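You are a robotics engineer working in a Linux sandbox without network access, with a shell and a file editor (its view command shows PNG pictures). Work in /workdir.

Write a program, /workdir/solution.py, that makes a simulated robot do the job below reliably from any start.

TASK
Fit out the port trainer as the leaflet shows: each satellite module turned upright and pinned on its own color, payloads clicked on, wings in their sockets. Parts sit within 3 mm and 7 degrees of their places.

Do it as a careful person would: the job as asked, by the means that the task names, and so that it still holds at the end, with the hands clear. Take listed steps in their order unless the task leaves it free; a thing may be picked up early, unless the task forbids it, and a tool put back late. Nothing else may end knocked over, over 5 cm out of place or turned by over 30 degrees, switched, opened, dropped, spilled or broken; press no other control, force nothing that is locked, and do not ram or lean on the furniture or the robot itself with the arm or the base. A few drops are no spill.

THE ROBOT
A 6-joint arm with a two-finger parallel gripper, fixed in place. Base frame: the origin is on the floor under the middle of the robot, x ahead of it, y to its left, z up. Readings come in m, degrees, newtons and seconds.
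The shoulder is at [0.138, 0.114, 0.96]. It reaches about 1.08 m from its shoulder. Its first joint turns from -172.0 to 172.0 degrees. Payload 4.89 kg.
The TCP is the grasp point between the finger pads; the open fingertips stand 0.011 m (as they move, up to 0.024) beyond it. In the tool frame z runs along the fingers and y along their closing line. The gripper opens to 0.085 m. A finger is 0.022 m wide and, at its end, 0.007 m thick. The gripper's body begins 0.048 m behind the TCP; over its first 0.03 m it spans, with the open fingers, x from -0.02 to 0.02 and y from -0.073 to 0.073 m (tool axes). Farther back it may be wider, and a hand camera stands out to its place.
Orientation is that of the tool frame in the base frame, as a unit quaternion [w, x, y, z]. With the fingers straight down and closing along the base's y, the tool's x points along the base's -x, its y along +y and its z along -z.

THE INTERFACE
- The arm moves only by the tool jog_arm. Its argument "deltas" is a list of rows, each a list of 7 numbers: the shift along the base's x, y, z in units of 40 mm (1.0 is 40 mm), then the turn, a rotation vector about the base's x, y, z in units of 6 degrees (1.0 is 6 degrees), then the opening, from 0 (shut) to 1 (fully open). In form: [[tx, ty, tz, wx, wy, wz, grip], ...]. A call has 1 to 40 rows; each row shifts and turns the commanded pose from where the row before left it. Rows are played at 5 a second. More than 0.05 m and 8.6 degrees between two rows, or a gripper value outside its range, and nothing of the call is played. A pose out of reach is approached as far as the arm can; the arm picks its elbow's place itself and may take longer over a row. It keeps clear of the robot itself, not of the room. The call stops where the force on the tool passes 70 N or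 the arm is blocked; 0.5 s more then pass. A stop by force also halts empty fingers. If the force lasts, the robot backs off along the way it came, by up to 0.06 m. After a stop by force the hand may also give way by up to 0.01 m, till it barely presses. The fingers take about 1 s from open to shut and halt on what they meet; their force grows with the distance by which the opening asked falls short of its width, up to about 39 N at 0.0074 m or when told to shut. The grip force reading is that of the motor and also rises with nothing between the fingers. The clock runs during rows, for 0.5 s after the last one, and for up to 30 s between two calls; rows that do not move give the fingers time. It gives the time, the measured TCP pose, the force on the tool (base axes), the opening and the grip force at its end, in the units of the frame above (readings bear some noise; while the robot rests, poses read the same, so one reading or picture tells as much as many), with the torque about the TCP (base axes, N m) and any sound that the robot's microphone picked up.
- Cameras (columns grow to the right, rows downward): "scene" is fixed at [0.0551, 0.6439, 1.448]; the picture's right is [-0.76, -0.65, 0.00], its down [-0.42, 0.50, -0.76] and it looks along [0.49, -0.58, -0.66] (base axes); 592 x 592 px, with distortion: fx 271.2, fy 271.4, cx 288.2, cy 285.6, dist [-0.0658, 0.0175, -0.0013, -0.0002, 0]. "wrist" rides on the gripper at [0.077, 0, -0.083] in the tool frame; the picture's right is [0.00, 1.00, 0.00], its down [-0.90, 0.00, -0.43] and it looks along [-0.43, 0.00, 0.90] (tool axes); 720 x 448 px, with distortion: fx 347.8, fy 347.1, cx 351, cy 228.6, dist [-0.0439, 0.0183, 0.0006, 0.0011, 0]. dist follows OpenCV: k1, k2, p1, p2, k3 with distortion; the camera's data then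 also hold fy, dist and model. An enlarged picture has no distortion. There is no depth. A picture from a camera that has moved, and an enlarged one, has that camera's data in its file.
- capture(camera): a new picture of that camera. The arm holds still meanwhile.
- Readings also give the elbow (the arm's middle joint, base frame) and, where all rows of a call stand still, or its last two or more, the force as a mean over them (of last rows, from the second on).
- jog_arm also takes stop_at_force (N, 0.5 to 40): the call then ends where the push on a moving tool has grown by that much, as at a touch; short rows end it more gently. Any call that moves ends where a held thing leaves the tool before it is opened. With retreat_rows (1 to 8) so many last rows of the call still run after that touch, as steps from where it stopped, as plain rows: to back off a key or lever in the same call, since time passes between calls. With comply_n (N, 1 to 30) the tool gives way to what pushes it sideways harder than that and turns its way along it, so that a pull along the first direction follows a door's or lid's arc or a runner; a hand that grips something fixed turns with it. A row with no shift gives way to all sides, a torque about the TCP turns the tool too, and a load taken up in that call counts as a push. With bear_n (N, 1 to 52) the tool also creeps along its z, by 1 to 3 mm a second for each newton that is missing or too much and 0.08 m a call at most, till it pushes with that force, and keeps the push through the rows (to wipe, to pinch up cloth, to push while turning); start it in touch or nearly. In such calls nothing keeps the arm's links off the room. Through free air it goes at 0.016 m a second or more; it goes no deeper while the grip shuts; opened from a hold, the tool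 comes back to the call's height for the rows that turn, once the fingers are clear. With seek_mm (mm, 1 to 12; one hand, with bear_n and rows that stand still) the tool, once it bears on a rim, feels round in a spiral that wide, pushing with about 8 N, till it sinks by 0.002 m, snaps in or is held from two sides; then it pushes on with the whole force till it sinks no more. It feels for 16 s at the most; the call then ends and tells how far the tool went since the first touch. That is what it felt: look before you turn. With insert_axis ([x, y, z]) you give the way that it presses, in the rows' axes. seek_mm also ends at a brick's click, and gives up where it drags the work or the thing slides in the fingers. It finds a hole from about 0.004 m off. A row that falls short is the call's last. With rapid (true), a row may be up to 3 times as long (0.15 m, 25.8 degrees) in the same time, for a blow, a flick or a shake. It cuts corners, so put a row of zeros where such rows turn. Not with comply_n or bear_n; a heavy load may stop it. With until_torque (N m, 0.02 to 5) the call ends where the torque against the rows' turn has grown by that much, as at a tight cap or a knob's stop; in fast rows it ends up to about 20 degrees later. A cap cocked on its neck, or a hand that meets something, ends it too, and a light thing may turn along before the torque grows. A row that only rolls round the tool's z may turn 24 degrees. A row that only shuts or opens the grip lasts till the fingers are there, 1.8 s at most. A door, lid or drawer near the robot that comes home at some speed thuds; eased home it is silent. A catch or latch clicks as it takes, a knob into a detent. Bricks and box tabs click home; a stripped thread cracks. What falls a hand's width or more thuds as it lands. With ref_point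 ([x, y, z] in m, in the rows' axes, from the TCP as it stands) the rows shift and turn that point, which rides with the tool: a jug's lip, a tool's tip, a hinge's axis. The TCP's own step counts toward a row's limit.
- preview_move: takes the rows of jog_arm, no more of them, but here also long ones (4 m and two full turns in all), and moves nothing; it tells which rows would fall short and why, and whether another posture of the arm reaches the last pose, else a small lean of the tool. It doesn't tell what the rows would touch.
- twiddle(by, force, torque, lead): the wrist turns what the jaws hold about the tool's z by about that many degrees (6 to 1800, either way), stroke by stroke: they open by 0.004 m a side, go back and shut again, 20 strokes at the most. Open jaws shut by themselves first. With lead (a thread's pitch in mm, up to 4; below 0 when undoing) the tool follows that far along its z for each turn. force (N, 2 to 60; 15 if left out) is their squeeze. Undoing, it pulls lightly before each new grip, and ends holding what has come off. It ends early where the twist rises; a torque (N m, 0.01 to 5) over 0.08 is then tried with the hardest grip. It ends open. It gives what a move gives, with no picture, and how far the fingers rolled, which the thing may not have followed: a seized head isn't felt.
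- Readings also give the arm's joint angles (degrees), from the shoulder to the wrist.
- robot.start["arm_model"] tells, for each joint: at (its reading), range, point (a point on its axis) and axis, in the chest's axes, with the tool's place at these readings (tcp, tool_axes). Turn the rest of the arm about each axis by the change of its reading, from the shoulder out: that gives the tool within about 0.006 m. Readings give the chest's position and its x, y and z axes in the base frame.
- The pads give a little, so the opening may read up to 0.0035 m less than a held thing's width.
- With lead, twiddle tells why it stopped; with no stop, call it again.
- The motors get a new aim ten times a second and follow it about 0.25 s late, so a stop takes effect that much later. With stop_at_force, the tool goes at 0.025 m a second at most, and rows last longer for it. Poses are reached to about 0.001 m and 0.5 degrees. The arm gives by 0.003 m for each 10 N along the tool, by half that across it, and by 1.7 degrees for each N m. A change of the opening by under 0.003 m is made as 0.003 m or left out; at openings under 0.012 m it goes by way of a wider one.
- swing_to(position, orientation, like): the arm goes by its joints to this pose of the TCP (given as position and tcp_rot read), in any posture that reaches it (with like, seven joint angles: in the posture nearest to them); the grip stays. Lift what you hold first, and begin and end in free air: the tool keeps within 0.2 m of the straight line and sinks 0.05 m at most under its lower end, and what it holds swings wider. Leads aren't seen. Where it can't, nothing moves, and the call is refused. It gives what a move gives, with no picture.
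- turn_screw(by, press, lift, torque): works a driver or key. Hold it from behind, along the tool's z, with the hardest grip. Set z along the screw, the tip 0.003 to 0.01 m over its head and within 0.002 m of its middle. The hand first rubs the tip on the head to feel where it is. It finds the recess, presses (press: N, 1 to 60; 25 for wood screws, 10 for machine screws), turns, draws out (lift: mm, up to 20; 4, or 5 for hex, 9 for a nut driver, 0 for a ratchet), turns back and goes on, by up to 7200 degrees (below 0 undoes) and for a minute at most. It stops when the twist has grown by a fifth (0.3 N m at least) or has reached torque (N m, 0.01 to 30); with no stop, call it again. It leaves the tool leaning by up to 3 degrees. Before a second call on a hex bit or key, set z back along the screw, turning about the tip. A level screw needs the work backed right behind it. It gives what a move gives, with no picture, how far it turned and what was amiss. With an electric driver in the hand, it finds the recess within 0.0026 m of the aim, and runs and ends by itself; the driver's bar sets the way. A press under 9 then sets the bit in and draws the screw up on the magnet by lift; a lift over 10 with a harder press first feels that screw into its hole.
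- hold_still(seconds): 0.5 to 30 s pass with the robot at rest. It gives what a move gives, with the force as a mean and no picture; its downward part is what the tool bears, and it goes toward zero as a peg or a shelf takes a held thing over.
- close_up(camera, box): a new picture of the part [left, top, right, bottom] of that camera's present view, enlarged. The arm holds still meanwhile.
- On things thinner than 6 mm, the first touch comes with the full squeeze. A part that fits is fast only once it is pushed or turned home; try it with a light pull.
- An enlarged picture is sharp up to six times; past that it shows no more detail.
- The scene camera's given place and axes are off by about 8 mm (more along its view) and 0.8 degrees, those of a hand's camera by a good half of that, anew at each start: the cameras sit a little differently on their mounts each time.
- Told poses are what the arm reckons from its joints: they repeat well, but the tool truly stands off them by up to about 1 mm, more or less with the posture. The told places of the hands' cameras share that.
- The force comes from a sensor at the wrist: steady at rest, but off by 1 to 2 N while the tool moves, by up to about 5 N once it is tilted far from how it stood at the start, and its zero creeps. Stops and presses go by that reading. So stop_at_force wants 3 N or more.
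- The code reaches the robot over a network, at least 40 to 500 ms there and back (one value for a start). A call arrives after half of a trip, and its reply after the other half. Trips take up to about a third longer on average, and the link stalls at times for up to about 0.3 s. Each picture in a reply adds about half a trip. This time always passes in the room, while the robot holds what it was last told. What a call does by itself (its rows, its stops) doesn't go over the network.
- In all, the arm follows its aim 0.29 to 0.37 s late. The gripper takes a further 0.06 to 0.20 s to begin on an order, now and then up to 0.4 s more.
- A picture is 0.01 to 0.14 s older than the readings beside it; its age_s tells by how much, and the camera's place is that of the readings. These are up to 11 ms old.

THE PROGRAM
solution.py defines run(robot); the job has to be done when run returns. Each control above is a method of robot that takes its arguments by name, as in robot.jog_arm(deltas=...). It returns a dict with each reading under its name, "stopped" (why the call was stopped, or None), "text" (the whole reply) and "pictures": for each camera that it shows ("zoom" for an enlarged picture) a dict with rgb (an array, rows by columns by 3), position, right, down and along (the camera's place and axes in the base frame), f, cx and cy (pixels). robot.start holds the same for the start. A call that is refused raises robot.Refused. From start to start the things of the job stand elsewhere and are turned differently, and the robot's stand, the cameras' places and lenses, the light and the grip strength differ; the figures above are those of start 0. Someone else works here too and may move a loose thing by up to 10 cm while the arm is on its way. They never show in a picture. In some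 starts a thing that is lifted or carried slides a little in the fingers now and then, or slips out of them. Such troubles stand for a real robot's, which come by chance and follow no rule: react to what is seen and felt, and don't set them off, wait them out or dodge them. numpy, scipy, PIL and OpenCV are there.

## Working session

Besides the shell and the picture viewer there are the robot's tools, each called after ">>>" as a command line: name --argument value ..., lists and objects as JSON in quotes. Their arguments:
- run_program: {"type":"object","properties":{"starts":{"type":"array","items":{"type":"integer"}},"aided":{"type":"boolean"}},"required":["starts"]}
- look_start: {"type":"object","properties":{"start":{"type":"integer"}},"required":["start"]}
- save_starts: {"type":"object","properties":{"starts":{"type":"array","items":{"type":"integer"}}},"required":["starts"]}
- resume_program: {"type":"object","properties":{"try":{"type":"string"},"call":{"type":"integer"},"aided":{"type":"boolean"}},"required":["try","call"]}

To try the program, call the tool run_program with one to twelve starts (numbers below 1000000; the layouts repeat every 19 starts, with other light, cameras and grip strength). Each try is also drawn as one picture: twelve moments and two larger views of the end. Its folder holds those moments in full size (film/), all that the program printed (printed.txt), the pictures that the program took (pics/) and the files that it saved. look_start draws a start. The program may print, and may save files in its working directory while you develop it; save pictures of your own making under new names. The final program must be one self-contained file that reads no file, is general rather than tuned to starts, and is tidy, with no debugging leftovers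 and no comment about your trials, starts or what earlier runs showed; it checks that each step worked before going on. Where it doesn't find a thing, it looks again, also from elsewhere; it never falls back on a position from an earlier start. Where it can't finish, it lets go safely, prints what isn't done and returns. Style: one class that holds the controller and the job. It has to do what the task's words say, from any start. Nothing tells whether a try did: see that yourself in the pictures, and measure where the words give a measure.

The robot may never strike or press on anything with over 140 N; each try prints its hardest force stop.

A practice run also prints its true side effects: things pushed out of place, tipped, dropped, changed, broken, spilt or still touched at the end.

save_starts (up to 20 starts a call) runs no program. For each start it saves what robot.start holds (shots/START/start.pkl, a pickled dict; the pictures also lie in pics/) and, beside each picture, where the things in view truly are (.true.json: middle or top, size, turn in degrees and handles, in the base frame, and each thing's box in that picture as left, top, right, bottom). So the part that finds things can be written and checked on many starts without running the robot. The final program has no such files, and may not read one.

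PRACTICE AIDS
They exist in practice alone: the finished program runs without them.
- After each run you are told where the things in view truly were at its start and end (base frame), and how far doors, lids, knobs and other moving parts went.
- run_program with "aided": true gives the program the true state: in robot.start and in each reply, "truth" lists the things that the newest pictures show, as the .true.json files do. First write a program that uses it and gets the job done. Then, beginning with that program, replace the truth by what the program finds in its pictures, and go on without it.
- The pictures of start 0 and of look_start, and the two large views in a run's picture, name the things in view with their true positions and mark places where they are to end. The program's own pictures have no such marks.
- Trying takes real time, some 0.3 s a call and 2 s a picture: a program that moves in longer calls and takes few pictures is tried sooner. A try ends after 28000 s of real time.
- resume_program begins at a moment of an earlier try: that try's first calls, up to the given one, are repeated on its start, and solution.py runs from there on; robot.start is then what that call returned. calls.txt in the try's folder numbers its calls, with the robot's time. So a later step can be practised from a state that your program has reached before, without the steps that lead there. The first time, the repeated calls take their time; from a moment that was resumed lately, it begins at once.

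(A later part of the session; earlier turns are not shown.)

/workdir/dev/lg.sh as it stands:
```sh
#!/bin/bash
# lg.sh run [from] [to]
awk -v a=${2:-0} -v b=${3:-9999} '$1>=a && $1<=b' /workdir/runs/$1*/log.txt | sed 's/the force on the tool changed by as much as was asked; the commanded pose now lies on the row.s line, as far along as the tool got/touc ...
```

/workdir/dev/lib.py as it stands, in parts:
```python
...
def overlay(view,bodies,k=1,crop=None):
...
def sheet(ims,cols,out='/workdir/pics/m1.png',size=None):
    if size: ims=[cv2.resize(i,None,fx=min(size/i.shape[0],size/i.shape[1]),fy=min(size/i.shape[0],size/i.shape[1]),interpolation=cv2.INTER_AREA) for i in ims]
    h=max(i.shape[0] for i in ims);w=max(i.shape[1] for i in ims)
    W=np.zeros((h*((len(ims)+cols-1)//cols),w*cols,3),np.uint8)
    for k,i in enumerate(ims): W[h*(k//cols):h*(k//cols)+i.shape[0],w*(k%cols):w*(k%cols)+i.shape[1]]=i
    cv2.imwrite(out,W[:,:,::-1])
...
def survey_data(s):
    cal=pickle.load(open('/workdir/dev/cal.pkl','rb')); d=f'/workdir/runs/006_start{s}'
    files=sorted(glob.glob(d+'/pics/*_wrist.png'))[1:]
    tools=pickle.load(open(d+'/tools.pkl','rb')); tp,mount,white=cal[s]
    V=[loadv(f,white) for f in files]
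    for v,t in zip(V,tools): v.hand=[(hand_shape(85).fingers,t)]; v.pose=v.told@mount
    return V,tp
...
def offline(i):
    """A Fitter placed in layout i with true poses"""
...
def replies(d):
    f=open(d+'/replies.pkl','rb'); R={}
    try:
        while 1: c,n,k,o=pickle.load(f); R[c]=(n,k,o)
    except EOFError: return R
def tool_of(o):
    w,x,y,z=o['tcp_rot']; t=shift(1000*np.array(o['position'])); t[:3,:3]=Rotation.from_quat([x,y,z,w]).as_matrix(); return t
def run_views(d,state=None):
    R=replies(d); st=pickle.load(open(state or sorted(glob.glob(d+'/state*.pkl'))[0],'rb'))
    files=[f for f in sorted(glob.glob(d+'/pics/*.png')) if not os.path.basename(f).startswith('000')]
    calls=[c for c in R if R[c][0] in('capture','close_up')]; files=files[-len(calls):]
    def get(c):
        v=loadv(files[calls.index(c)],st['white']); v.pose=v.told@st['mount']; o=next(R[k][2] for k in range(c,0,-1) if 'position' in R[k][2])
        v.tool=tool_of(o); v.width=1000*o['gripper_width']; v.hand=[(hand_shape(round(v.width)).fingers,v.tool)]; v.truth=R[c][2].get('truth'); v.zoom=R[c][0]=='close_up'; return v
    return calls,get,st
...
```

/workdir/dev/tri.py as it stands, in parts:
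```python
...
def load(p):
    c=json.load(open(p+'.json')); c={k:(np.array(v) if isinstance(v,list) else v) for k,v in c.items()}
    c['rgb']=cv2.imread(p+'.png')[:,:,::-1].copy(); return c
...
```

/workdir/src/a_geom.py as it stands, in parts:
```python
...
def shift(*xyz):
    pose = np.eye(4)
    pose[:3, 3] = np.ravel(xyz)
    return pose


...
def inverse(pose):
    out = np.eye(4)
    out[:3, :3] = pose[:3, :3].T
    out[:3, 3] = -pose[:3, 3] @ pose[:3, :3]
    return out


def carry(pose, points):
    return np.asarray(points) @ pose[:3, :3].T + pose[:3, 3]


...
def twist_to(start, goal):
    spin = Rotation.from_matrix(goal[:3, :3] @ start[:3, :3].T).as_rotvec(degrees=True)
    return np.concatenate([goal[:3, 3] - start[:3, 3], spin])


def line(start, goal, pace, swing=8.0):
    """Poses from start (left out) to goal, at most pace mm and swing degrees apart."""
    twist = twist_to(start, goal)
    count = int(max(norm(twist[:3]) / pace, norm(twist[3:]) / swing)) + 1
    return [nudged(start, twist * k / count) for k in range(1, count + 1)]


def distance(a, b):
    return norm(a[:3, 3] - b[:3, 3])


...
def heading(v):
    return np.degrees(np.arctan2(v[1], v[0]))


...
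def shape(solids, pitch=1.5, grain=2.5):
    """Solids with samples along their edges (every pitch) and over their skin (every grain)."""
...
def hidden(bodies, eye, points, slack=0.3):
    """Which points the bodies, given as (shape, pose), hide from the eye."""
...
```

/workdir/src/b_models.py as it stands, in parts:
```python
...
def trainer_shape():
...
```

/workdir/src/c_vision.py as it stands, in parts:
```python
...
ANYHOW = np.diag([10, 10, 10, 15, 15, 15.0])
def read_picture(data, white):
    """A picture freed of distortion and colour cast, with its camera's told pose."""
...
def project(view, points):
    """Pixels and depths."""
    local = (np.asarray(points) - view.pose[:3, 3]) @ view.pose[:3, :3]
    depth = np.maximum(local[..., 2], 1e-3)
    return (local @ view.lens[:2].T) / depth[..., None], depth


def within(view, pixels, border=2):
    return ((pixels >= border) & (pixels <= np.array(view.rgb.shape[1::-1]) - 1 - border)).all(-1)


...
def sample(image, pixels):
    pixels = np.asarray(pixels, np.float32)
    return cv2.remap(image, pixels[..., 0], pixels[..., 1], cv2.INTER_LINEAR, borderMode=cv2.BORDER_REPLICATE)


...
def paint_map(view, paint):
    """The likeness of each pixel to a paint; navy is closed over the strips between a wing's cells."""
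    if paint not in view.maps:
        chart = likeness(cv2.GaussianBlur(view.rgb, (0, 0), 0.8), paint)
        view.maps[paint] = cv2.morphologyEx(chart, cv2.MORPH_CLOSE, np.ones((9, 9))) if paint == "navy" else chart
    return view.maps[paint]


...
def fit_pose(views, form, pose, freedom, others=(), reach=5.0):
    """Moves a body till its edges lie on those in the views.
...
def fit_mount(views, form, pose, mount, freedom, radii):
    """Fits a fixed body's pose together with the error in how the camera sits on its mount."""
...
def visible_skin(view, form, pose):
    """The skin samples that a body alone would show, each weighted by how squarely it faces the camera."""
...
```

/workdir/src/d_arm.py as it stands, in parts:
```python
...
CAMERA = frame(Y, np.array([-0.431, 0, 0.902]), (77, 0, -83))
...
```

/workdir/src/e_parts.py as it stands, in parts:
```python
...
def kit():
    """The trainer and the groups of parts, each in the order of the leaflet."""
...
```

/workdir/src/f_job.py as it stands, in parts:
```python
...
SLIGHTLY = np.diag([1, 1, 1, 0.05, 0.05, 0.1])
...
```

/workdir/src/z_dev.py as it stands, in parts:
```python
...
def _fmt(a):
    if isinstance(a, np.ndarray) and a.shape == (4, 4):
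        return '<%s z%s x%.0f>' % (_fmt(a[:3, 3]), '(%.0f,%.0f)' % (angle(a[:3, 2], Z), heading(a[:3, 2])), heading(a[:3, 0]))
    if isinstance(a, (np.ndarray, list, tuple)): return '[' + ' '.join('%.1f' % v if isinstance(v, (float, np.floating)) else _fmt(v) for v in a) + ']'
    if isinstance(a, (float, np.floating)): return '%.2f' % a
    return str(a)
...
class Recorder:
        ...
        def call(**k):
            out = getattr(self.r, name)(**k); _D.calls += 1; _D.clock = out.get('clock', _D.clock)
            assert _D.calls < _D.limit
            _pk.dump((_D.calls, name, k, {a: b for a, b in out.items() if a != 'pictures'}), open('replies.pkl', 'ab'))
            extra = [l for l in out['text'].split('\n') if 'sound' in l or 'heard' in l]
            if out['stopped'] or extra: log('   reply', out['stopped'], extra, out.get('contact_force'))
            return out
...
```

```bash
cd /workdir; W=140 dev/lg.sh 011_start0 | grep -vE ' (plan|reached|before) ' | head -120
```

```text
4 276s pick green pin 0.77 [0.1 0.4 -0.4 0 0.1 -0.5] <[592.6 -165.1 750.3] z(120,180) x-0>
7 283s width 16.10
10 290s load green pin 0.89 [-0.6 -1.1 -0.9 0 0.9 0.1] 16.10
12 292s load green pin 0.81 [0 0 0.3 0.1 0 0] 16.10
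12 292s host 0.75 [0 0.3 0.1 0 0 0]
15 298s entered 6.71
16 302s pressed [0 0.1 -0.1 -0.1 -0.1 0.2]
23 317s    reply stopped in row 11: touch [] [0.3 -1.8 0.2]
23 317s pushed [0.5 -0.5 0.7 -0.5 -0.2 -0.5]
26 322s check green pin 0.98 [0.7 0.3 1.4]
29 329s pick blue pin 0.78 [0 0 -0.4 0 0.1 -0.2] <[592.6 -201.6 750.2] z(120,-180) x0>
32 336s width 16.10
35 348s load blue pin 0.82 [0.9 -0.4 -0.4 0.1 0 -0.1] 16.10
37 350s load blue pin 0.76 [-0.1 0.2 0.5 0 0.1 0] 16.10
37 350s host 0.66 [-0.1 -0.5 -0.2 0 0 0]
40 356s entered 5.89
41 360s pressed [-0.1 -0.9 -0.4 -0.1 0 0.2]
48 376s    reply stopped in row 12: touch [] [0.2 1.4 -0.2]
48 376s pushed [0 -0.8 0.5 0.5 -0.2 0.1]
51 380s check blue pin 1.00 [0.4 0.3 1.3]
54 389s pick gold pin 0.78 [-0.4 0.1 -0.4 0 0.1 -0.4] <[592.4 -237.5 750.1] z(120,180) x-0>
57 397s width 16.10
60 402s load gold pin 0.91 [-0.7 0.1 -1.0 0.1 0.2 -0.1] 16.10
62 405s load gold pin 0.77 [0.3 0.5 -0.2 0 0.1 0.3] 16.10
62 405s host 0.70 [0.1 0.3 0.2 0 0 0]
65 410s entered 6.57
66 414s pressed [0.8 0.4 -0.6 0 0 -0.2]
73 429s    reply stopped in row 10: touch [] [-1.2 -0.7 0.1]
73 429s pushed [-0.4 -0.3 0 -0.4 0.1 -0.1]
76 433s check gold pin 0.97 [0.6 0 1.4]
79 440s pick purple pin 0.76 [-0.3 0.4 -0.2 0 0 -0.4] <[592.6 -273.3 750.4] z(120,180) x-0>
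82 447s width 16.10
85 455s load purple pin 0.65 [0.5 0.5 -0.3 0 -0.2 0] 16.10
85 455s load again 0.65 [0.2 0.5 0 0 -0.3 0]
87 459s load purple pin 0.45 [0 -0.1 0.1 0 0.3 0.1] 16.10
87 459s load again 0.45 [-0.1 -0.1 0.2 0 0.2 0.1]
87 459s host 0.63 [0.5 -0.2 0 0 0 0]
90 465s entered 5.32
91 469s pressed [0.6 -1.0 -0.1 -0.2 0 -0.1]
98 484s    reply stopped in row 12: touch [] [-1.2 0.3 0.1]
98 484s pushed [0.3 -0.2 0.6 0.1 0.2 0.1]
101 489s check purple pin 1.00 [0.6 0.3 1.4]
104 495s pick telescope 0.76 [0 0 0.5 0.1 0 0.3] <[617.1 -73.5 740.6] z(0,73) x-3>
107 502s width 22.90
110 508s load telescope 0.59 [-0.4 0.4 -0.1 0 -0.1 0.1] 22.90
110 508s load again 0.59 [-0.4 0.4 -0.1 0 -0.1 0.1]
110 508s host 0.79 [0.1 0.3 0.8 0 0 -0.1]
113 514s entered 6.26
114 518s    reply stopped in row 16: touch [heard: snap] [0.8 -0.6 0.9]
114 518s pressed [-0.2 -0.5 -0.1 0.1 0.1 0]
117 522s check telescope 0.70 [0.1 1.0 0.4]
120 529s pick thruster 0.75 [-0.8 -0.3 -0.1 0 0 -5.8] <[581.8 -335.5 740.1] z(0,158) x-1>
123 536s width 33.50
126 543s load thruster 0.65 [-0.3 -0.2 -0.8 -0.1 0.1 0] 33.50
126 543s load again 0.65 [-0.3 -0.2 -0.8 -0.1 0.1 0]
126 543s host 0.72 [0.6 0.3 0.5 0 0 0]
129 551s entered 6.51
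130 555s    reply None [heard: snap] [-2.6 -1.7 20.4]
130 555s pressed [1.0 0.4 -5.1 0 -0.2 0.1]
133 559s check thruster 0.88 [1.0 0.6 0.3]
136 566s pick dish 0.99 [0.1 -0.8 -0.1 -0.2 -0.2 -0.8] <[856.7 -65.3 741.0] z(0,158) x2>
139 573s width 48.40
142 580s load dish 0.55 [0.6 0.3 -1.0 -0.3 1.3 0] 48.40
142 580s load again 0.56 [0.5 0.3 -0.9 -0.3 1.2 0]
142 580s host 0.98 [-0.1 -0.5 -0.3 0 0 0]
145 587s entered 4.98
146 592s    reply None [heard: snap] [-1.3 -0.8 26.0]
146 592s pressed [1.0 -0.1 0 0 -0.5 -0.1]
149 596s check dish 0.60 [2.4 -0.2 2.0]
156 610s study dish [[0 <[781.2 241.6 751.2] z(68,-168) x-168>] [0.5 <[745.8 188.5 864.4] z(0,-72) x90>]] [[0.5 <[745.9 188.5 864.4] z(0,-84
159 630s pick dish 0.61 [0.3 -0.1 -0.2 -0.1 -0.2 0.9] <[746.1 188.3 864.2] z(0,-128) x91>
162 636s width 47.70
163 638s    reply None [heard: pop] [0.2 -0.2 -0.6]
165 640s load dish 0.56 [0.4 0.5 -0.7 0 0.1 0] 47.70
165 640s load again 0.57 [0.2 0.5 -0.6 0 -0.1 0]
165 640s host 0.98 [0.4 0.1 0 0 0 0.1]
168 647s entered 5.50
169 651s    reply None [heard: snap] [-4.2 -0.9 26.3]
169 651s pressed [1.4 -0.3 -1.9 0.3 -0.5 -0.2]
172 656s check dish 0.68 [1.5 0.8 1.3]
174 660s pick left wing 0.66 [-0.1 -0.4 -0.3 0 -0.1 -0.6] <[800.9 -167.4 745.8] z(0,-132) x-180>
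177 668s width 49.90
180 674s load left wing 0.47 [0.2 1.0 4.3 -0.2 0.7 -0.3] 49.90
180 674s load again 0.49 [-0.6 1.0 5.6 -0.2 0.1 -0.1]
180 674s host 0.96 [0.3 -0.1 -0.4 0 0 0]
183 681s entered 5.60
184 686s    reply stopped in row 21: touch [] [0.3 -0.1 1.7]
184 686s pressed [0.3 0.2 -0.1 0.3 -0.6 -0.1]
187 690s check left wing 0.27 [0.7 -0.5 0.1]
194 704s study left wing [[0.1 <[745.9 213.0 801.4] z(0,27) x-112>] [0.3 <[819.5 143.3 797.1] z(0,-62) x30>]] [[0.3 <[819.5 143.3 797.1] z(0
200 741s study left wing [[0.1 <[858.5 175.2 745.9] z(0,90) x-104>] [0.2 <[819.6 143.3 797.9] z(0,-98) x30>]] [[0.2 <[819.6 143.3 797.9] z(0
212 791s review right wing 0.14 1.02
222 817s study right wing [[0.1 <[888.7 -117.2 748.4] z(93,-120) x60>] [0 <[818.4 58.7 798.6] z(1,-22) x-30>]] [[0.1 <[889.2 -116.5 742.8] z
225 839s pick right wing 0.36 [-2.6 -1.9 -0.9 0.4 0 14.3] <[789.0 -243.9 899.9] z(168,-31) x15>
225 839s not clear
232 854s study right wing [[0.1 <[893.0 -127.9 748.8] z(93,-123) x57>] [0 <[819.3 58.5 798.8] z(0,-126) x-30>]] [[0.1 <[894.3 -129.1 748.6] 
238 879s study right wing [[0 None] [0 <[819.6 59.0 799.9] z(0,-128) x-33>]] [[0 <[820.3 54.7 800.8] z(8,92) x-32>] [0 None]]
```

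```bash
cd /workdir; python - <<'EOF'
import cv2,numpy as np
d='runs/011_start0/'
a=[cv2.imread(d+f) for f in ('o174_pick.png','o180_load.png','o187_check.png')]
b=cv2.imread(d+'o194_study.png'); c=cv2.imread(d+'o222_study.png')
W=np.hstack([np.vstack(a),b,c]); cv2.imwrite('pics/m1.png',cv2.resize(W,None,fx=.75,fy=.75,interpolation=cv2.INTER_AREA))
EOF
```

```text
Traceback (most recent call last):
  File "<stdin>", line 5, in <module>
ValueError: all the input array dimensions except for the concatenation axis must match exactly, but along dimension 0, the array at index 0 has size 1348 and the array at index 1 has size 1344
```

View /workdir/pics/m1.png

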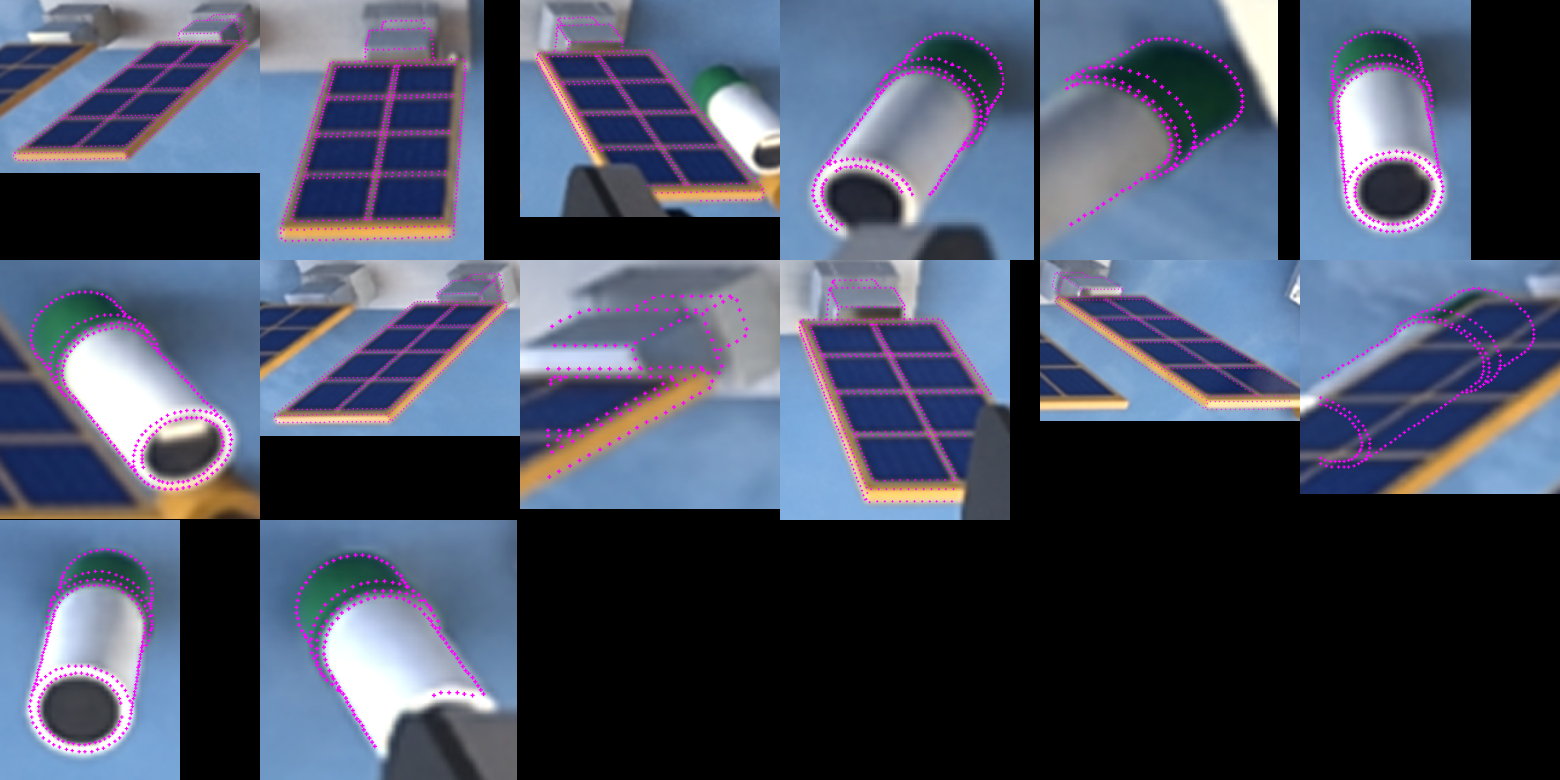

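```bash
cd /workdir; cat > dev/ov.py <<'EOF'
import sys,glob,cv2,numpy as np,os
# ov.py cols scale run:call[:k] ...
if os.path.exists('/workdir/pics/m1.png'): os.remove('/workdir/pics/m1.png')
cols,sc=int(sys.argv[1]),float(sys.argv[2]); ims=[]; run=None
for a in sys.argv[3:]:
    if 'start' in a: run=a; continue
    c,*k=a.split(':')
    for f in glob.glob(f'/workdir/runs/{run}/o{int(c):03d}_*.png'):
        im=cv2.imread(f); n=round(im.shape[0]/448); P=np.array_split(im,n)
        for j,p in enumerate(P):
            if k and str(j) not in k: continue
            p=cv2.resize(p,(int(720*sc),int(448*sc)),interpolation=cv2.INTER_AREA); cv2.putText(p,run+' '+os.path.basename(f)[1:-4],(2,12),0,.4,(0,255,255)); ims.append(p)
while len(ims)%cols: ims.append(ims[0]*0)
cv2.imwrite('/workdir/pics/m1.png',np.vstack([np.hstack(ims[i:i+cols]) for i in range(0,len(ims),cols)]))
EOF
python dev/ov.py 3 0.7 011_start0 174 180 187 194 222
```

```text
(no output)
```

View /workdir/pics/m1.png

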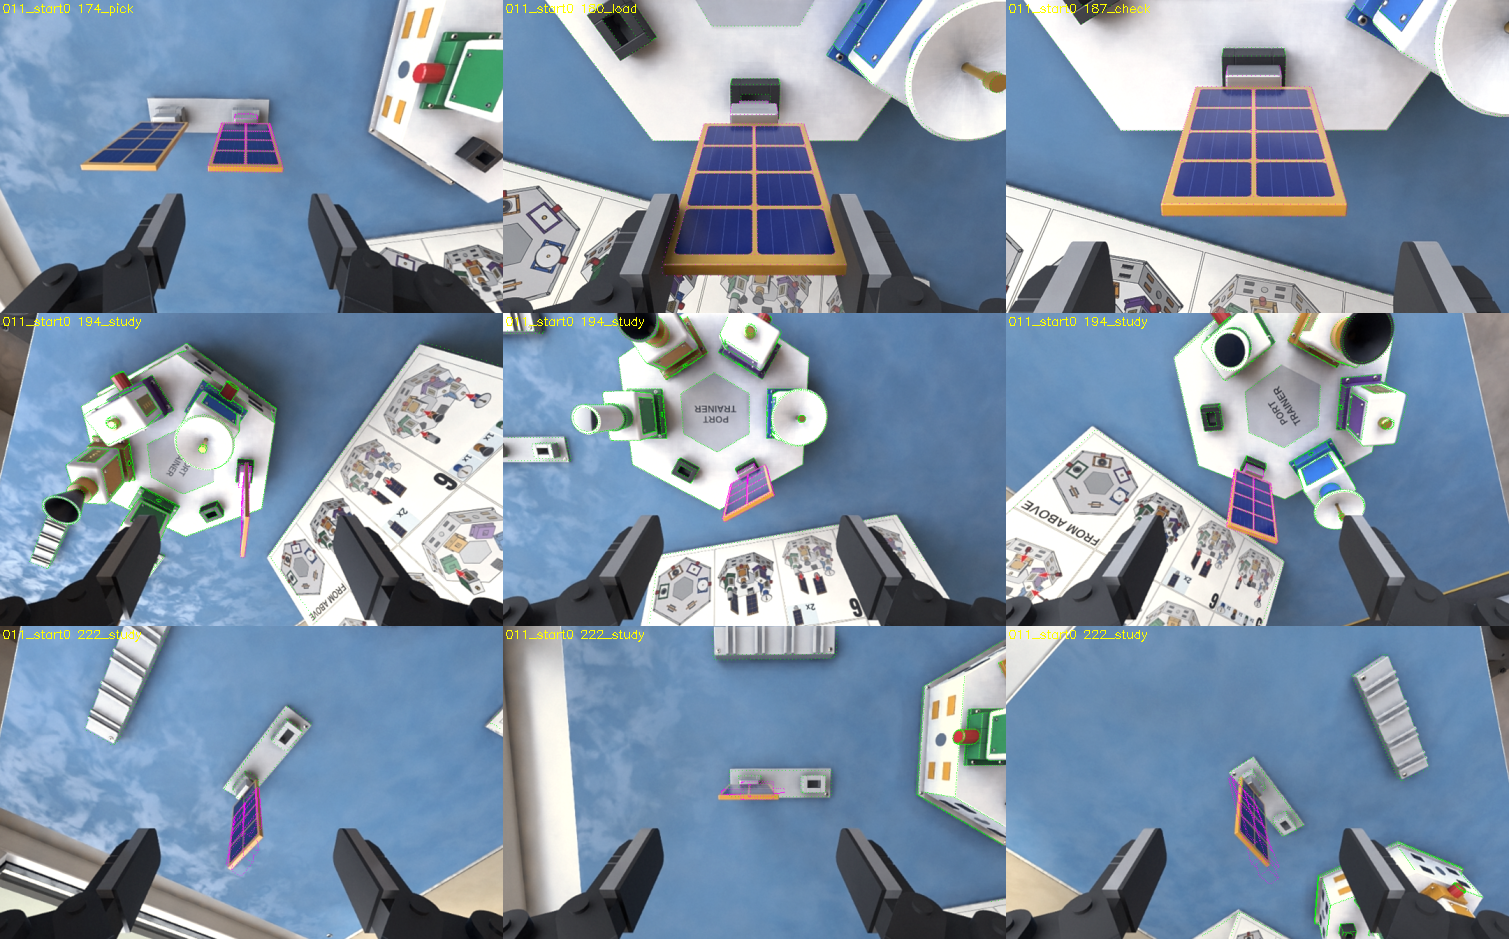

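```bash
cd /workdir; export OMP_NUM_THREADS=1 OPENBLAS_NUM_THREADS=1; cat > /tmp/t.py <<'EOF'
exec(open('/workdir/dev/lib.py').read())
K=kit(); form=K.wings[0].form
for d in ('011_start0','009_start1','009_start2','009_start3'):
    calls,get,st=run_views('runs/'+d); W=[p['pose'] for p in st['parts'][-2:] if p['pose'] is not None]; print(d,st['white'],len(W)); rows=[]
    for c in calls:
        v=get(c)
        for pose in W[-1:]:
            pts,facing,paints=visible_skin(v,form,pose); px=project(v,pts)[0]; m=within(v,px)&(paints=='navy')&~hidden(v.hand,v.pose[:3,3],pts)
            if m.sum()<100: continue
            col=sample(v.rgb,px[m][None]); hsv=cv2.cvtColor(col,cv2.COLOR_RGB2HSV)[0]
            rows.append((facing[m].mean(),*np.median(hsv,axis=0),sample(paint_map(v,'navy'),px[m][None]).mean()))
    rows=np.array(sorted(rows)); print(rows[np.linspace(0,len(rows)-1,6).astype(int)])
EOF
python /tmp/t.py; dev/lg.sh 009_start1 0 19;  python dev/ov.py 3 0.7 009_start1 19:0123 31:0 106 121 128 136
```

```text
011_start0 [0.87 0.9  1.  ] 2
3 11s trainer 0.74 [738.6 203.0 740.0]
11 34s cal [743.8 200.8 739.5] [-1.1 2.7 -5.7 -0.5 -0.2 0.6] leaflet [239.7 -55.0 0.7 0.1 0.1 -18.9]
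19 56s spot green module 0.63 <[621.2 479.7 757.8] z(90,-10) x105>
19 56s spot blue module 0.70 <[610.7 618.9 755.0] z(90,-133) x-36>
19 56s spot gold module 0.57 <[587.3 356.9 758.6] z(90,154) x169>
19 56s spot purple module 0.73 <[861.0 474.5 757.0] z(90,5) x-83>
19 56s spot left wing 0.62 <[797.5 -152.8 748.2] z(0,-62) x-178>
19 56s spot right wing 0.60 <[797.3 -67.9 747.9] z(0,163) x-179>
19 56s spot green pin 0.73 <[591.2 -172.4 750.0] z(120,179) x-1>
19 56s spot blue pin 0.60 <[591.7 -136.5 749.8] z(120,179) x-1>
19 56s spot gold pin 0.58 <[592.1 -100.3 749.6] z(120,179) x-1>
19 56s spot purple pin 0.61 <[592.0 -64.8 750.2] z(120,-177) x3>
19 56s spot dish 0.56 <[580.8 167.2 741.2] z(0,48) x2>
19 56s spot thruster 0.55 <[664.9 26.8 739.6] z(0,122) x-7>
19 56s spot telescope 0.43 <[915.3 -208.2 739.2] z(0,-77) x17>Traceback (most recent call last):
  File "/tmp/t.py", line 6, in <module>
    v=get(c)
  File "<string>", line 106, in get
StopIteration
```

View /workdir/pics/m1.png

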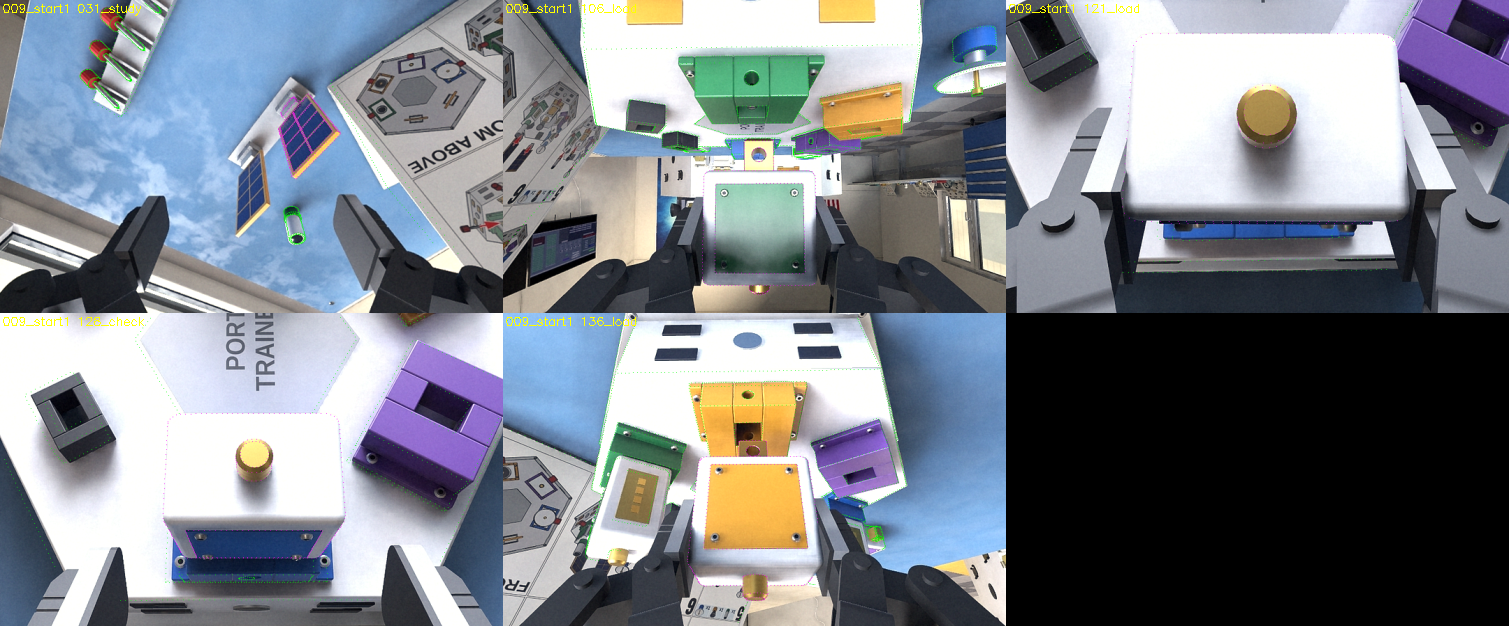

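```bash
cd /workdir; export OMP_NUM_THREADS=1 OPENBLAS_NUM_THREADS=1; sed -i "s/o=next(R\[k\]\[2\] for k in range(c,0,-1) if 'position' in R\[k\]\[2\])/o=next(R[k][2] for k in [*range(c,0,-1),2] if 'position' in R[k][2])/" dev/lib.py; python /tmp/t.py > /tmp/a.txt 2>&1 &
cat > /tmp/t2.py <<'EOF'
exec(open('/workdir/dev/lib.py').read())
form=trainer_shape()
for d in ('009_start1','009_start2','009_start3','009_start0'):
    calls,get,st=run_views('runs/'+d); V=[get(c) for c in calls[:5]]; pose,mount=st['trainer'],st['mount']
    print(d,_fmt(pose),twist_to(np.eye(4),mount),fit_pose(V,form,pose,SLIGHTLY*.01,reach=1)[1])
    if d=='009_start1': ims=[overlay(v,[(form,pose)],2,10) for v in V[1:]]
    for k in range(3):
        pose,mount=fit_mount(V,form,pose,mount,ANYHOW[[0,1,2,5]],(5,3,3,1.8,1.8,1,.7,.7))
        print('   ',_fmt(pose),twist_to(np.eye(4),mount),fit_pose(V,form,pose,SLIGHTLY*.01,reach=1)[1])
sheet(ims,2,size=640)
EOF
python /tmp/t2.py; wait; cat /tmp/a.txt
```

```text
009_start1 <[743.8 200.8 739.5] z(0,0) x-1> [-1.14  2.68 -5.71 -0.54 -0.15  0.64] 0.8729508196721312
    <[743.8 200.8 739.5] z(0,0) x-1> [-1.14  2.68 -5.71 -0.54 -0.15  0.64] 0.8729508196721312
    <[743.8 200.8 739.5] z(0,0) x-1> [-1.14  2.68 -5.71 -0.54 -0.15  0.64] 0.8729508196721312
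    <[743.8 200.8 739.5] z(0,0) x-1> [-1.14  2.68 -5.71 -0.54 -0.15  0.64] 0.8729508196721312
009_start2 <[744.0 50.7 739.6] z(0,0) x0> [-2.25 -2.98 -1.33 -0.37 -0.48 -0.03] 0.9528803131991052
    <[744.0 50.7 739.6] z(0,0) x0> [-2.25 -2.98 -1.33 -0.37 -0.48 -0.03] 0.9528803131991052
    <[744.0 50.7 739.6] z(0,0) x0> [-2.25 -2.98 -1.33 -0.37 -0.48 -0.03] 0.9528803131991052
    <[744.0 50.7 739.6] z(0,0) x0> [-2.25 -2.98 -1.33 -0.37 -0.48 -0.03] 0.9528803131991052
009_start3 <[694.5 201.3 739.7] z(0,0) x0> [-4.71  1.03 -4.02 -0.44  0.04  0.57] 0.9429781227946366
    <[694.5 201.3 739.7] z(0,0) x0> [-4.71  1.03 -4.02 -0.44  0.04  0.57] 0.9429781227946366
    <[694.5 201.3 739.7] z(0,0) x0> [-4.71  1.03 -4.02 -0.44  0.04  0.57] 0.9429781227946366
    <[694.5 201.3 739.7] z(0,0) x0> [-4.71  1.03 -4.02 -0.44  0.04  0.57] 0.9429781227946366
009_start0 <[745.5 100.7 740.3] z(0,0) x0> [-1.14  1.54  0.11 -0.01  0.02 -0.09] 0.927797833935018
    <[745.5 100.7 740.3] z(0,0) x0> [-1.14  1.54  0.11 -0.01  0.02 -0.09] 0.9276589836156623
    <[745.5 100.7 740.3] z(0,0) x0> [-1.14  1.54  0.11 -0.01  0.02 -0.09] 0.9276589836156623
    <[745.5 100.7 740.3] z(0,0) x0> [-1.14  1.54  0.11 -0.01  0.02 -0.09] 0.9276589836156623
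011_start0 [0.87 0.9  1.  ] 2
[[  0.12 220.97   0.35 146.66   0.  ]
 [  0.15 233.82   0.19 132.04   0.01]
 [  0.34 224.33   0.59 114.85   0.72]
 [  0.36 226.07   0.5  113.92   0.59]
 [  0.63 226.06   0.72  98.2    0.86]
 [  0.97 230.32   0.74  97.72   0.93]]
009_start1 [0.8  0.86 1.  ] 0
Traceback (most recent call last):
  File "/tmp/t.py", line 12, in <module>
    rows=np.array(sorted(rows)); print(rows[np.linspace(0,len(rows)-1,6).astype(int)])
                                       ~~~~^^^^^^^^^^^^^^^^^^^^^^^^^^^^^^^^^^^^^^^^^^
IndexError: index 0 is out of bounds for axis 0 with size 0
```

View /workdir/pics/m1.png

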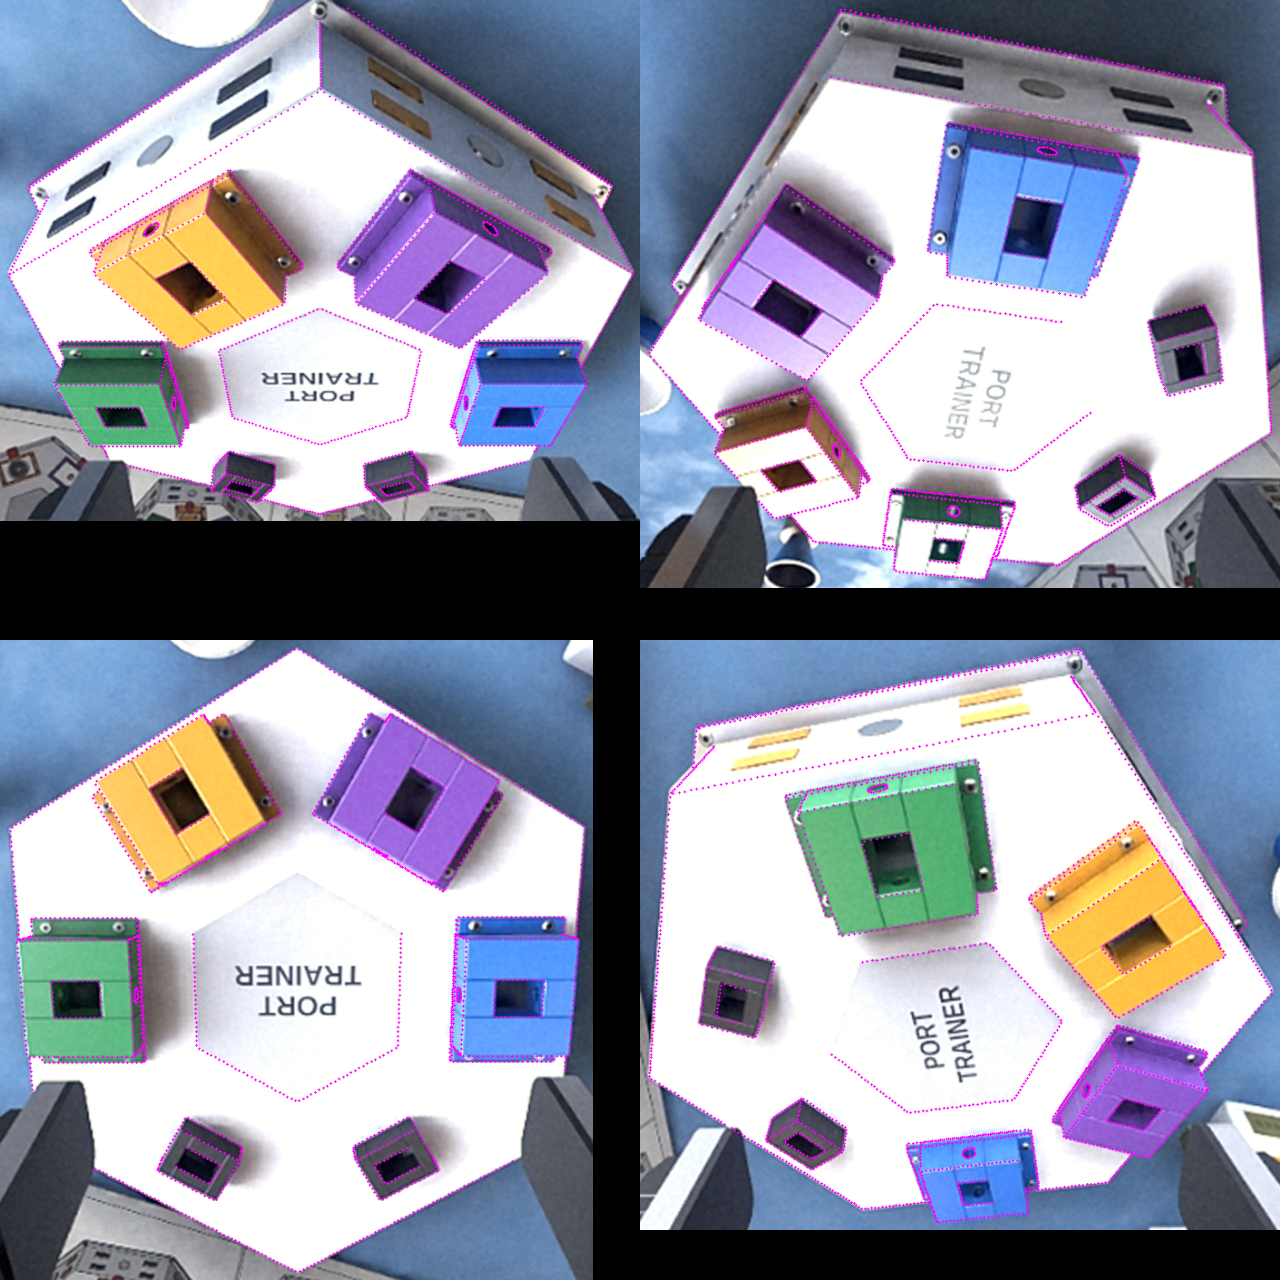

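```bash
cd /workdir; export OMP_NUM_THREADS=1 OPENBLAS_NUM_THREADS=1
cat > /tmp/t2.py <<'EOF'
exec(open('/workdir/dev/lib.py').read())
form=trainer_shape()
for d in sys.argv[1:]:
    if 'start' in d:
        calls,get,st=run_views('runs/'+d); V=[get(c) for c in calls[:9]]; pose,mount=st['trainer'],st['mount']
    else:
        V,pose=survey_data(int(d)); mount=inverse(V[0].told)@V[0].pose
    print(d,pose[:3,3],'%.2f'%heading(pose[:3,0]),twist_to(np.eye(4),mount))
    pose,mount=fit_mount(V,form,pose,mount,ANYHOW[[0,1,2,5]],(7,5,3,3,1.8,1.8,1.8))
    print('          ',pose[:3,3],'%.2f'%heading(pose[:3,0]),twist_to(np.eye(4),mount))
    print('     per view',' '.join('%.1f'%distance(fit_pose([v],form,pose,np.diag([3,3,.1,.01,.01,.01]),reach=3)[0],pose) for v in V))
EOF
python /tmp/t2.py 009_start1 009_start2 009_start3 009_start0 > /tmp/a.txt & python /tmp/t2.py 6 11 14 21 35 38; wait; cat /tmp/a.txt
```

```text
6 [ 645.25 -348.11  738.97] 0.17 [ 0.44 -1.55 -3.17  0.52 -0.22  0.34]
           [ 645.26 -348.08  739.13] 0.10 [ 0.64 -1.42 -3.09  0.54 -0.26  0.39]
     per view 0.2 0.2 0.2 0.1 0.1 0.1 0.4 0.2 0.6
11 [843.94 151.23 740.53] 0.15 [-1.12  7.06  3.28  0.    0.11  0.05]
           [843.97 151.19 740.75] -0.02 [-0.46  7.03  3.11 -0.04 -0.04  0.16]
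     per view 0.4 0.2 0.1 0.5 0.1 0.2 0.4 0.6 1.1
14 [843.59  50.04 739.5 ] 0.05 [ 2.31  1.5  -5.3   0.06  0.74  0.18]
           [843.58  50.04 739.67] -0.00 [ 2.7   1.5  -5.22  0.05  0.66  0.21]
     per view 0.2 0.3 0.1 0.1 0.1 0.8 0.2 0.2 1.5
21 [744.82  50.72 740.73] 0.07 [ 3.22  0.43 -1.24 -0.61  0.08  0.25]
           [744.83  50.75 740.7 ] -0.00 [ 3.19  0.2  -1.28 -0.65  0.09  0.33]
     per view 0.1 0.1 0.2 0.1 0.3 1.2 0.4 0.2 1.0
35 [745.55 250.45 740.48] 0.13 [-0.59 -0.58 -5.26  0.28  0.23  0.53]
           [745.56 250.48 740.53] 0.00 [-0.22 -0.47 -5.27  0.3   0.14  0.63]
     per view 0.1 0.2 0.3 0.2 0.3 0.2 0.1 0.4 0.9
38 [746.07 101.22 740.61] -0.08 [0.2  3.55 3.94 0.18 0.   0.35]
           [746.04 101.23 740.75] -0.00 [ 0.3   3.32  4.06  0.12 -0.01  0.28]
     per view 0.2 0.2 0.1 0.1 0.1 0.8 0.5 0.1 0.4
009_start1 [743.84 200.75 739.54] -0.53 [-1.14  2.68 -5.71 -0.54 -0.15  0.64]
           [743.88 200.81 739.74] 0.10 [-2.33  3.07 -5.67 -0.47  0.09  0.06]
     per view 0.3 0.2 0.5 0.2 0.4 0.5 0.2 0.3 0.5
009_start2 [744.03  50.66 739.59] 0.03 [-2.25 -2.98 -1.33 -0.37 -0.48 -0.03]
           [744.04  50.67 739.72] -0.02 [-1.79 -2.86 -1.39 -0.36 -0.57 -0.02]
     per view 0.3 0.2 0.2 0.2 0.2 0.1 0.1 0.3 0.8
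009_start3 [694.54 201.3  739.74] 0.16 [-4.71  1.03 -4.02 -0.44  0.04  0.57]
           [694.52 201.28 739.92] 0.01 [-4.24  0.95 -4.02 -0.48 -0.05  0.68]
     per view 0.2 0.2 0.2 0.1 0.2 0.3 0.3 0.2 0.9
009_start0 [745.53 100.74 740.26] 0.10 [-1.14  1.54  0.11 -0.01  0.02 -0.09]
           [745.52 100.75 740.35] 0.01 [-0.71  1.53  0.07 -0.01 -0.07 -0.04]
     per view 0.2 0.2 0.1 0.2 0.2 0.2 0.2 0.2 0.8
```

```bash
cd /workdir; export OMP_NUM_THREADS=1 OPENBLAS_NUM_THREADS=1; cat > /tmp/t.py <<'EOF'
exec(open('/workdir/dev/lib.py').read())
K=kit(); form=K.wings[0].form; im=np.full((500,800,3),255,np.uint8)
def dot(h,c,r):
    for a in h: cv2.circle(im,(int((a[0]-190)*10),int(500-a[1]*500)),r,c,-1)
C=[]
for d in ('011_start0','009_start0','009_start1','009_start2','009_start3','6','11','14','21','35','38'):
    if 'start' in d:
        calls,get,st=run_views('runs/'+d); V=[get(c) for c in calls[1:]]; s=int(d.split('start')[1])
        E=np.array([twist_to(inverse(V[0].tool)@V[0].told,inverse(v.tool)@v.told) for v in V if not v.zoom]); print(d,E.std(0))
    else: V,_=survey_data(int(d)); s=int(d)
    pose=offline(s).kit.wings[1].pose
    for v in V:
        pts,facing,paints=visible_skin(v,form,pose); px=project(v,pts)[0]; m=within(v,px)&(paints=='navy')&~hidden(v.hand,v.pose[:3,3],pts)
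        if m.sum()<100: continue
        rgb=cv2.GaussianBlur(v.rgb,(0,0),.8); hsv=cv2.cvtColor(sample(rgb,px[m][None]),cv2.COLOR_RGB2HSV)[0]
        o=np.argsort(hsv[:,2])[:m.sum()//2]; C.append((hsv[o][::12],facing[m].mean()))
        g=carry(pose,np.random.uniform(-1,1,(300,3))*[150,150,0]-[0,0,6]); p=project(v,g)[0]; k=within(v,p)&~hidden(v.hand+[(form,pose),(form,shift(0,84,0)@pose)],v.pose[:3,3],g)
        if k.any(): dot(cv2.cvtColor(sample(rgb,p[k][None]),cv2.COLOR_RGB2HSV)[0],(200,120,0),1)
for h,f in C: dot(h,(0,0,255) if f>.3 else (0,180,0),1)
for h in range(190,271,10): cv2.line(im,((h-190)*10,0),((h-190)*10,500),(180,)*3); cv2.putText(im,str(h),((h-190)*10,495),0,.4,0)
for s in range(1,10): cv2.line(im,(0,500-s*50),(800,500-s*50),(180,)*3); cv2.putText(im,'.%d'%s,(0,500-s*50),0,.4,0)
cv2.imwrite('pics/m1.png',im)
EOF
python /tmp/t.py
```

```text
011_start0 [0.57 0.33 0.2  0.05 0.07 0.07]
009_start0 [0.58 0.55 0.29 0.05 0.05 0.05]
009_start1 [0.32 0.62 0.35 0.05 0.06 0.04]
009_start2 [0.77 0.69 0.29 0.08 0.07 0.05]
009_start3 [0.76 0.69 0.26 0.04 0.05 0.05]
```

View /workdir/pics/m1.png

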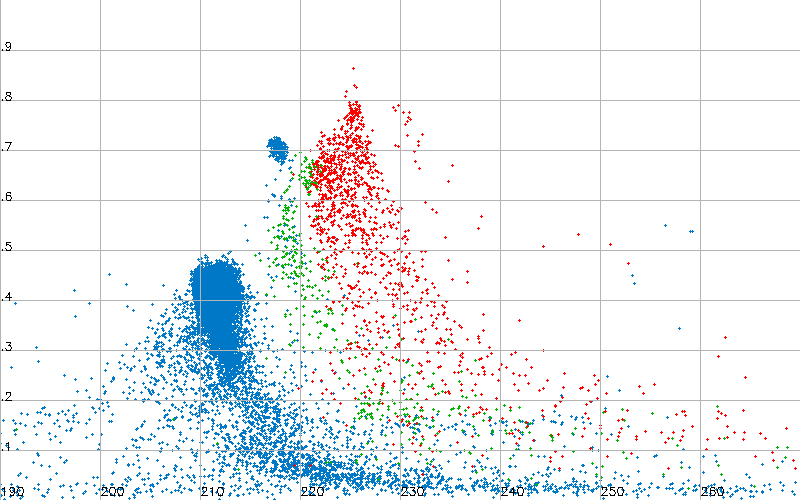

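```bash
cd /workdir; export OMP_NUM_THREADS=1 OPENBLAS_NUM_THREADS=1; cat > /tmp/t.py <<'EOF'
exec(open('/workdir/dev/lib.py').read())
d='runs/009_start2'; calls,get,st=run_views(d); R=replies(d)
s=pickle.load(open('shots/2/start.pkl','rb')); C=inverse(tool_of(s))@read_picture(s['pictures']['wrist'],np.ones(3)).told; print(twist_to(CAMERA,C))
for c in calls[:22]:
    v=get(c); k=R[c-1][1].get('deltas'); print(c,v.zoom,np.array(k[-1][:6])*[40,40,40,6,6,6],twist_to(v.tool,v.told@inverse(C)))
print(R[calls[0]][2].keys(), R[calls[0]][2]['text'][:600])
EOF
python /tmp/t.py
```

```text
[0.6  1.2  0.4  0.08 0.09 0.04]
3 False [0. 0. 0. 0. 0. 0.] [-0.09  0.02  0.01  0.01 -0.01 -0.  ]
5 False [0. 0. 0. 0. 0. 0.] [-0.17  0.15  0.26 -0.02  0.11  0.1 ]
7 False [0. 0. 0. 0. 0. 0.] [-1.64  0.09  0.35 -0.11 -0.06  0.01]
9 False [0. 0. 0. 0. 0. 0.] [ 0.06 -0.01 -0.19 -0.    0.06  0.04]
11 False [0. 0. 0. 0. 0. 0.] [0.54 1.79 0.27 0.   0.17 0.02]
13 False [0. 0. 0. 0. 0. 0.] [ 0.25  0.27  0.56 -0.03  0.06 -0.01]
15 False [0. 0. 0. 0. 0. 0.] [ 0.02  0.32 -0.08 -0.02  0.03  0.12]
17 False [0. 0. 0. 0. 0. 0.] [ 0.2   0.34 -0.08 -0.01  0.05 -0.03]
19 False [0. 0. 0. 0. 0. 0.] [-0.15 -0.03  0.03  0.03  0.03  0.07]
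22 False [0. 0. 0. 0. 0. 0.] [ 0.29  0.42  0.13 -0.08  0.04 -0.03]
28 True [  0.   0. -10.   0.   0.   0.] [-0.58 -0.15  0.17 -0.07  0.03  0.08]
34 False [  0.   0. -10.   0.   0.   0.] [-0.38  0.09 -0.29 -0.03 -0.03 -0.06]
40 True [  0.   0. -10.   0.   0.   0.] [-1.64  1.01  0.74 -0.11  0.12  0.08]
47 True [-0.05  7.09  7.05  0.    0.    0.  ] [-1.5   0.8   0.65 -0.15  0.07  0.08]
50 False [  0.   0. -10.   0.   0.   0.] [-1.9   2.38 -0.78 -0.12  0.1  -0.09]
57 True [0. 0. 0. 0. 0. 0.] [-1.73  1.12  0.78 -0.11  0.    0.11]
64 True [-0.11  7.1   7.04  0.    0.    0.  ] [-1.43  0.9   0.66 -0.09  0.07  0.13]
67 False [  0.   0. -10.   0.   0.   0.] [-1.08  2.4  -1.01 -0.14  0.14 -0.17]
76 False [0. 0. 0. 0. 0. 0.] [-1.02  0.1   0.45 -0.02  0.03 -0.05]
78 False [0. 0. 0. 0. 0. 0.] [-0.03  0.13 -0.4  -0.02  0.01 -0.01]
80 False [0. 0. 0. 0. 0. 0.] [0.64 1.31 0.38 0.06 0.21 0.01]
83 False [0. 0. 0. 0. 0. 0.] [-0.73  2.27 -0.75 -0.06  0.13 -0.08]
dict_keys(['stopped', 'text', 'taken', 'truth']) taken
```

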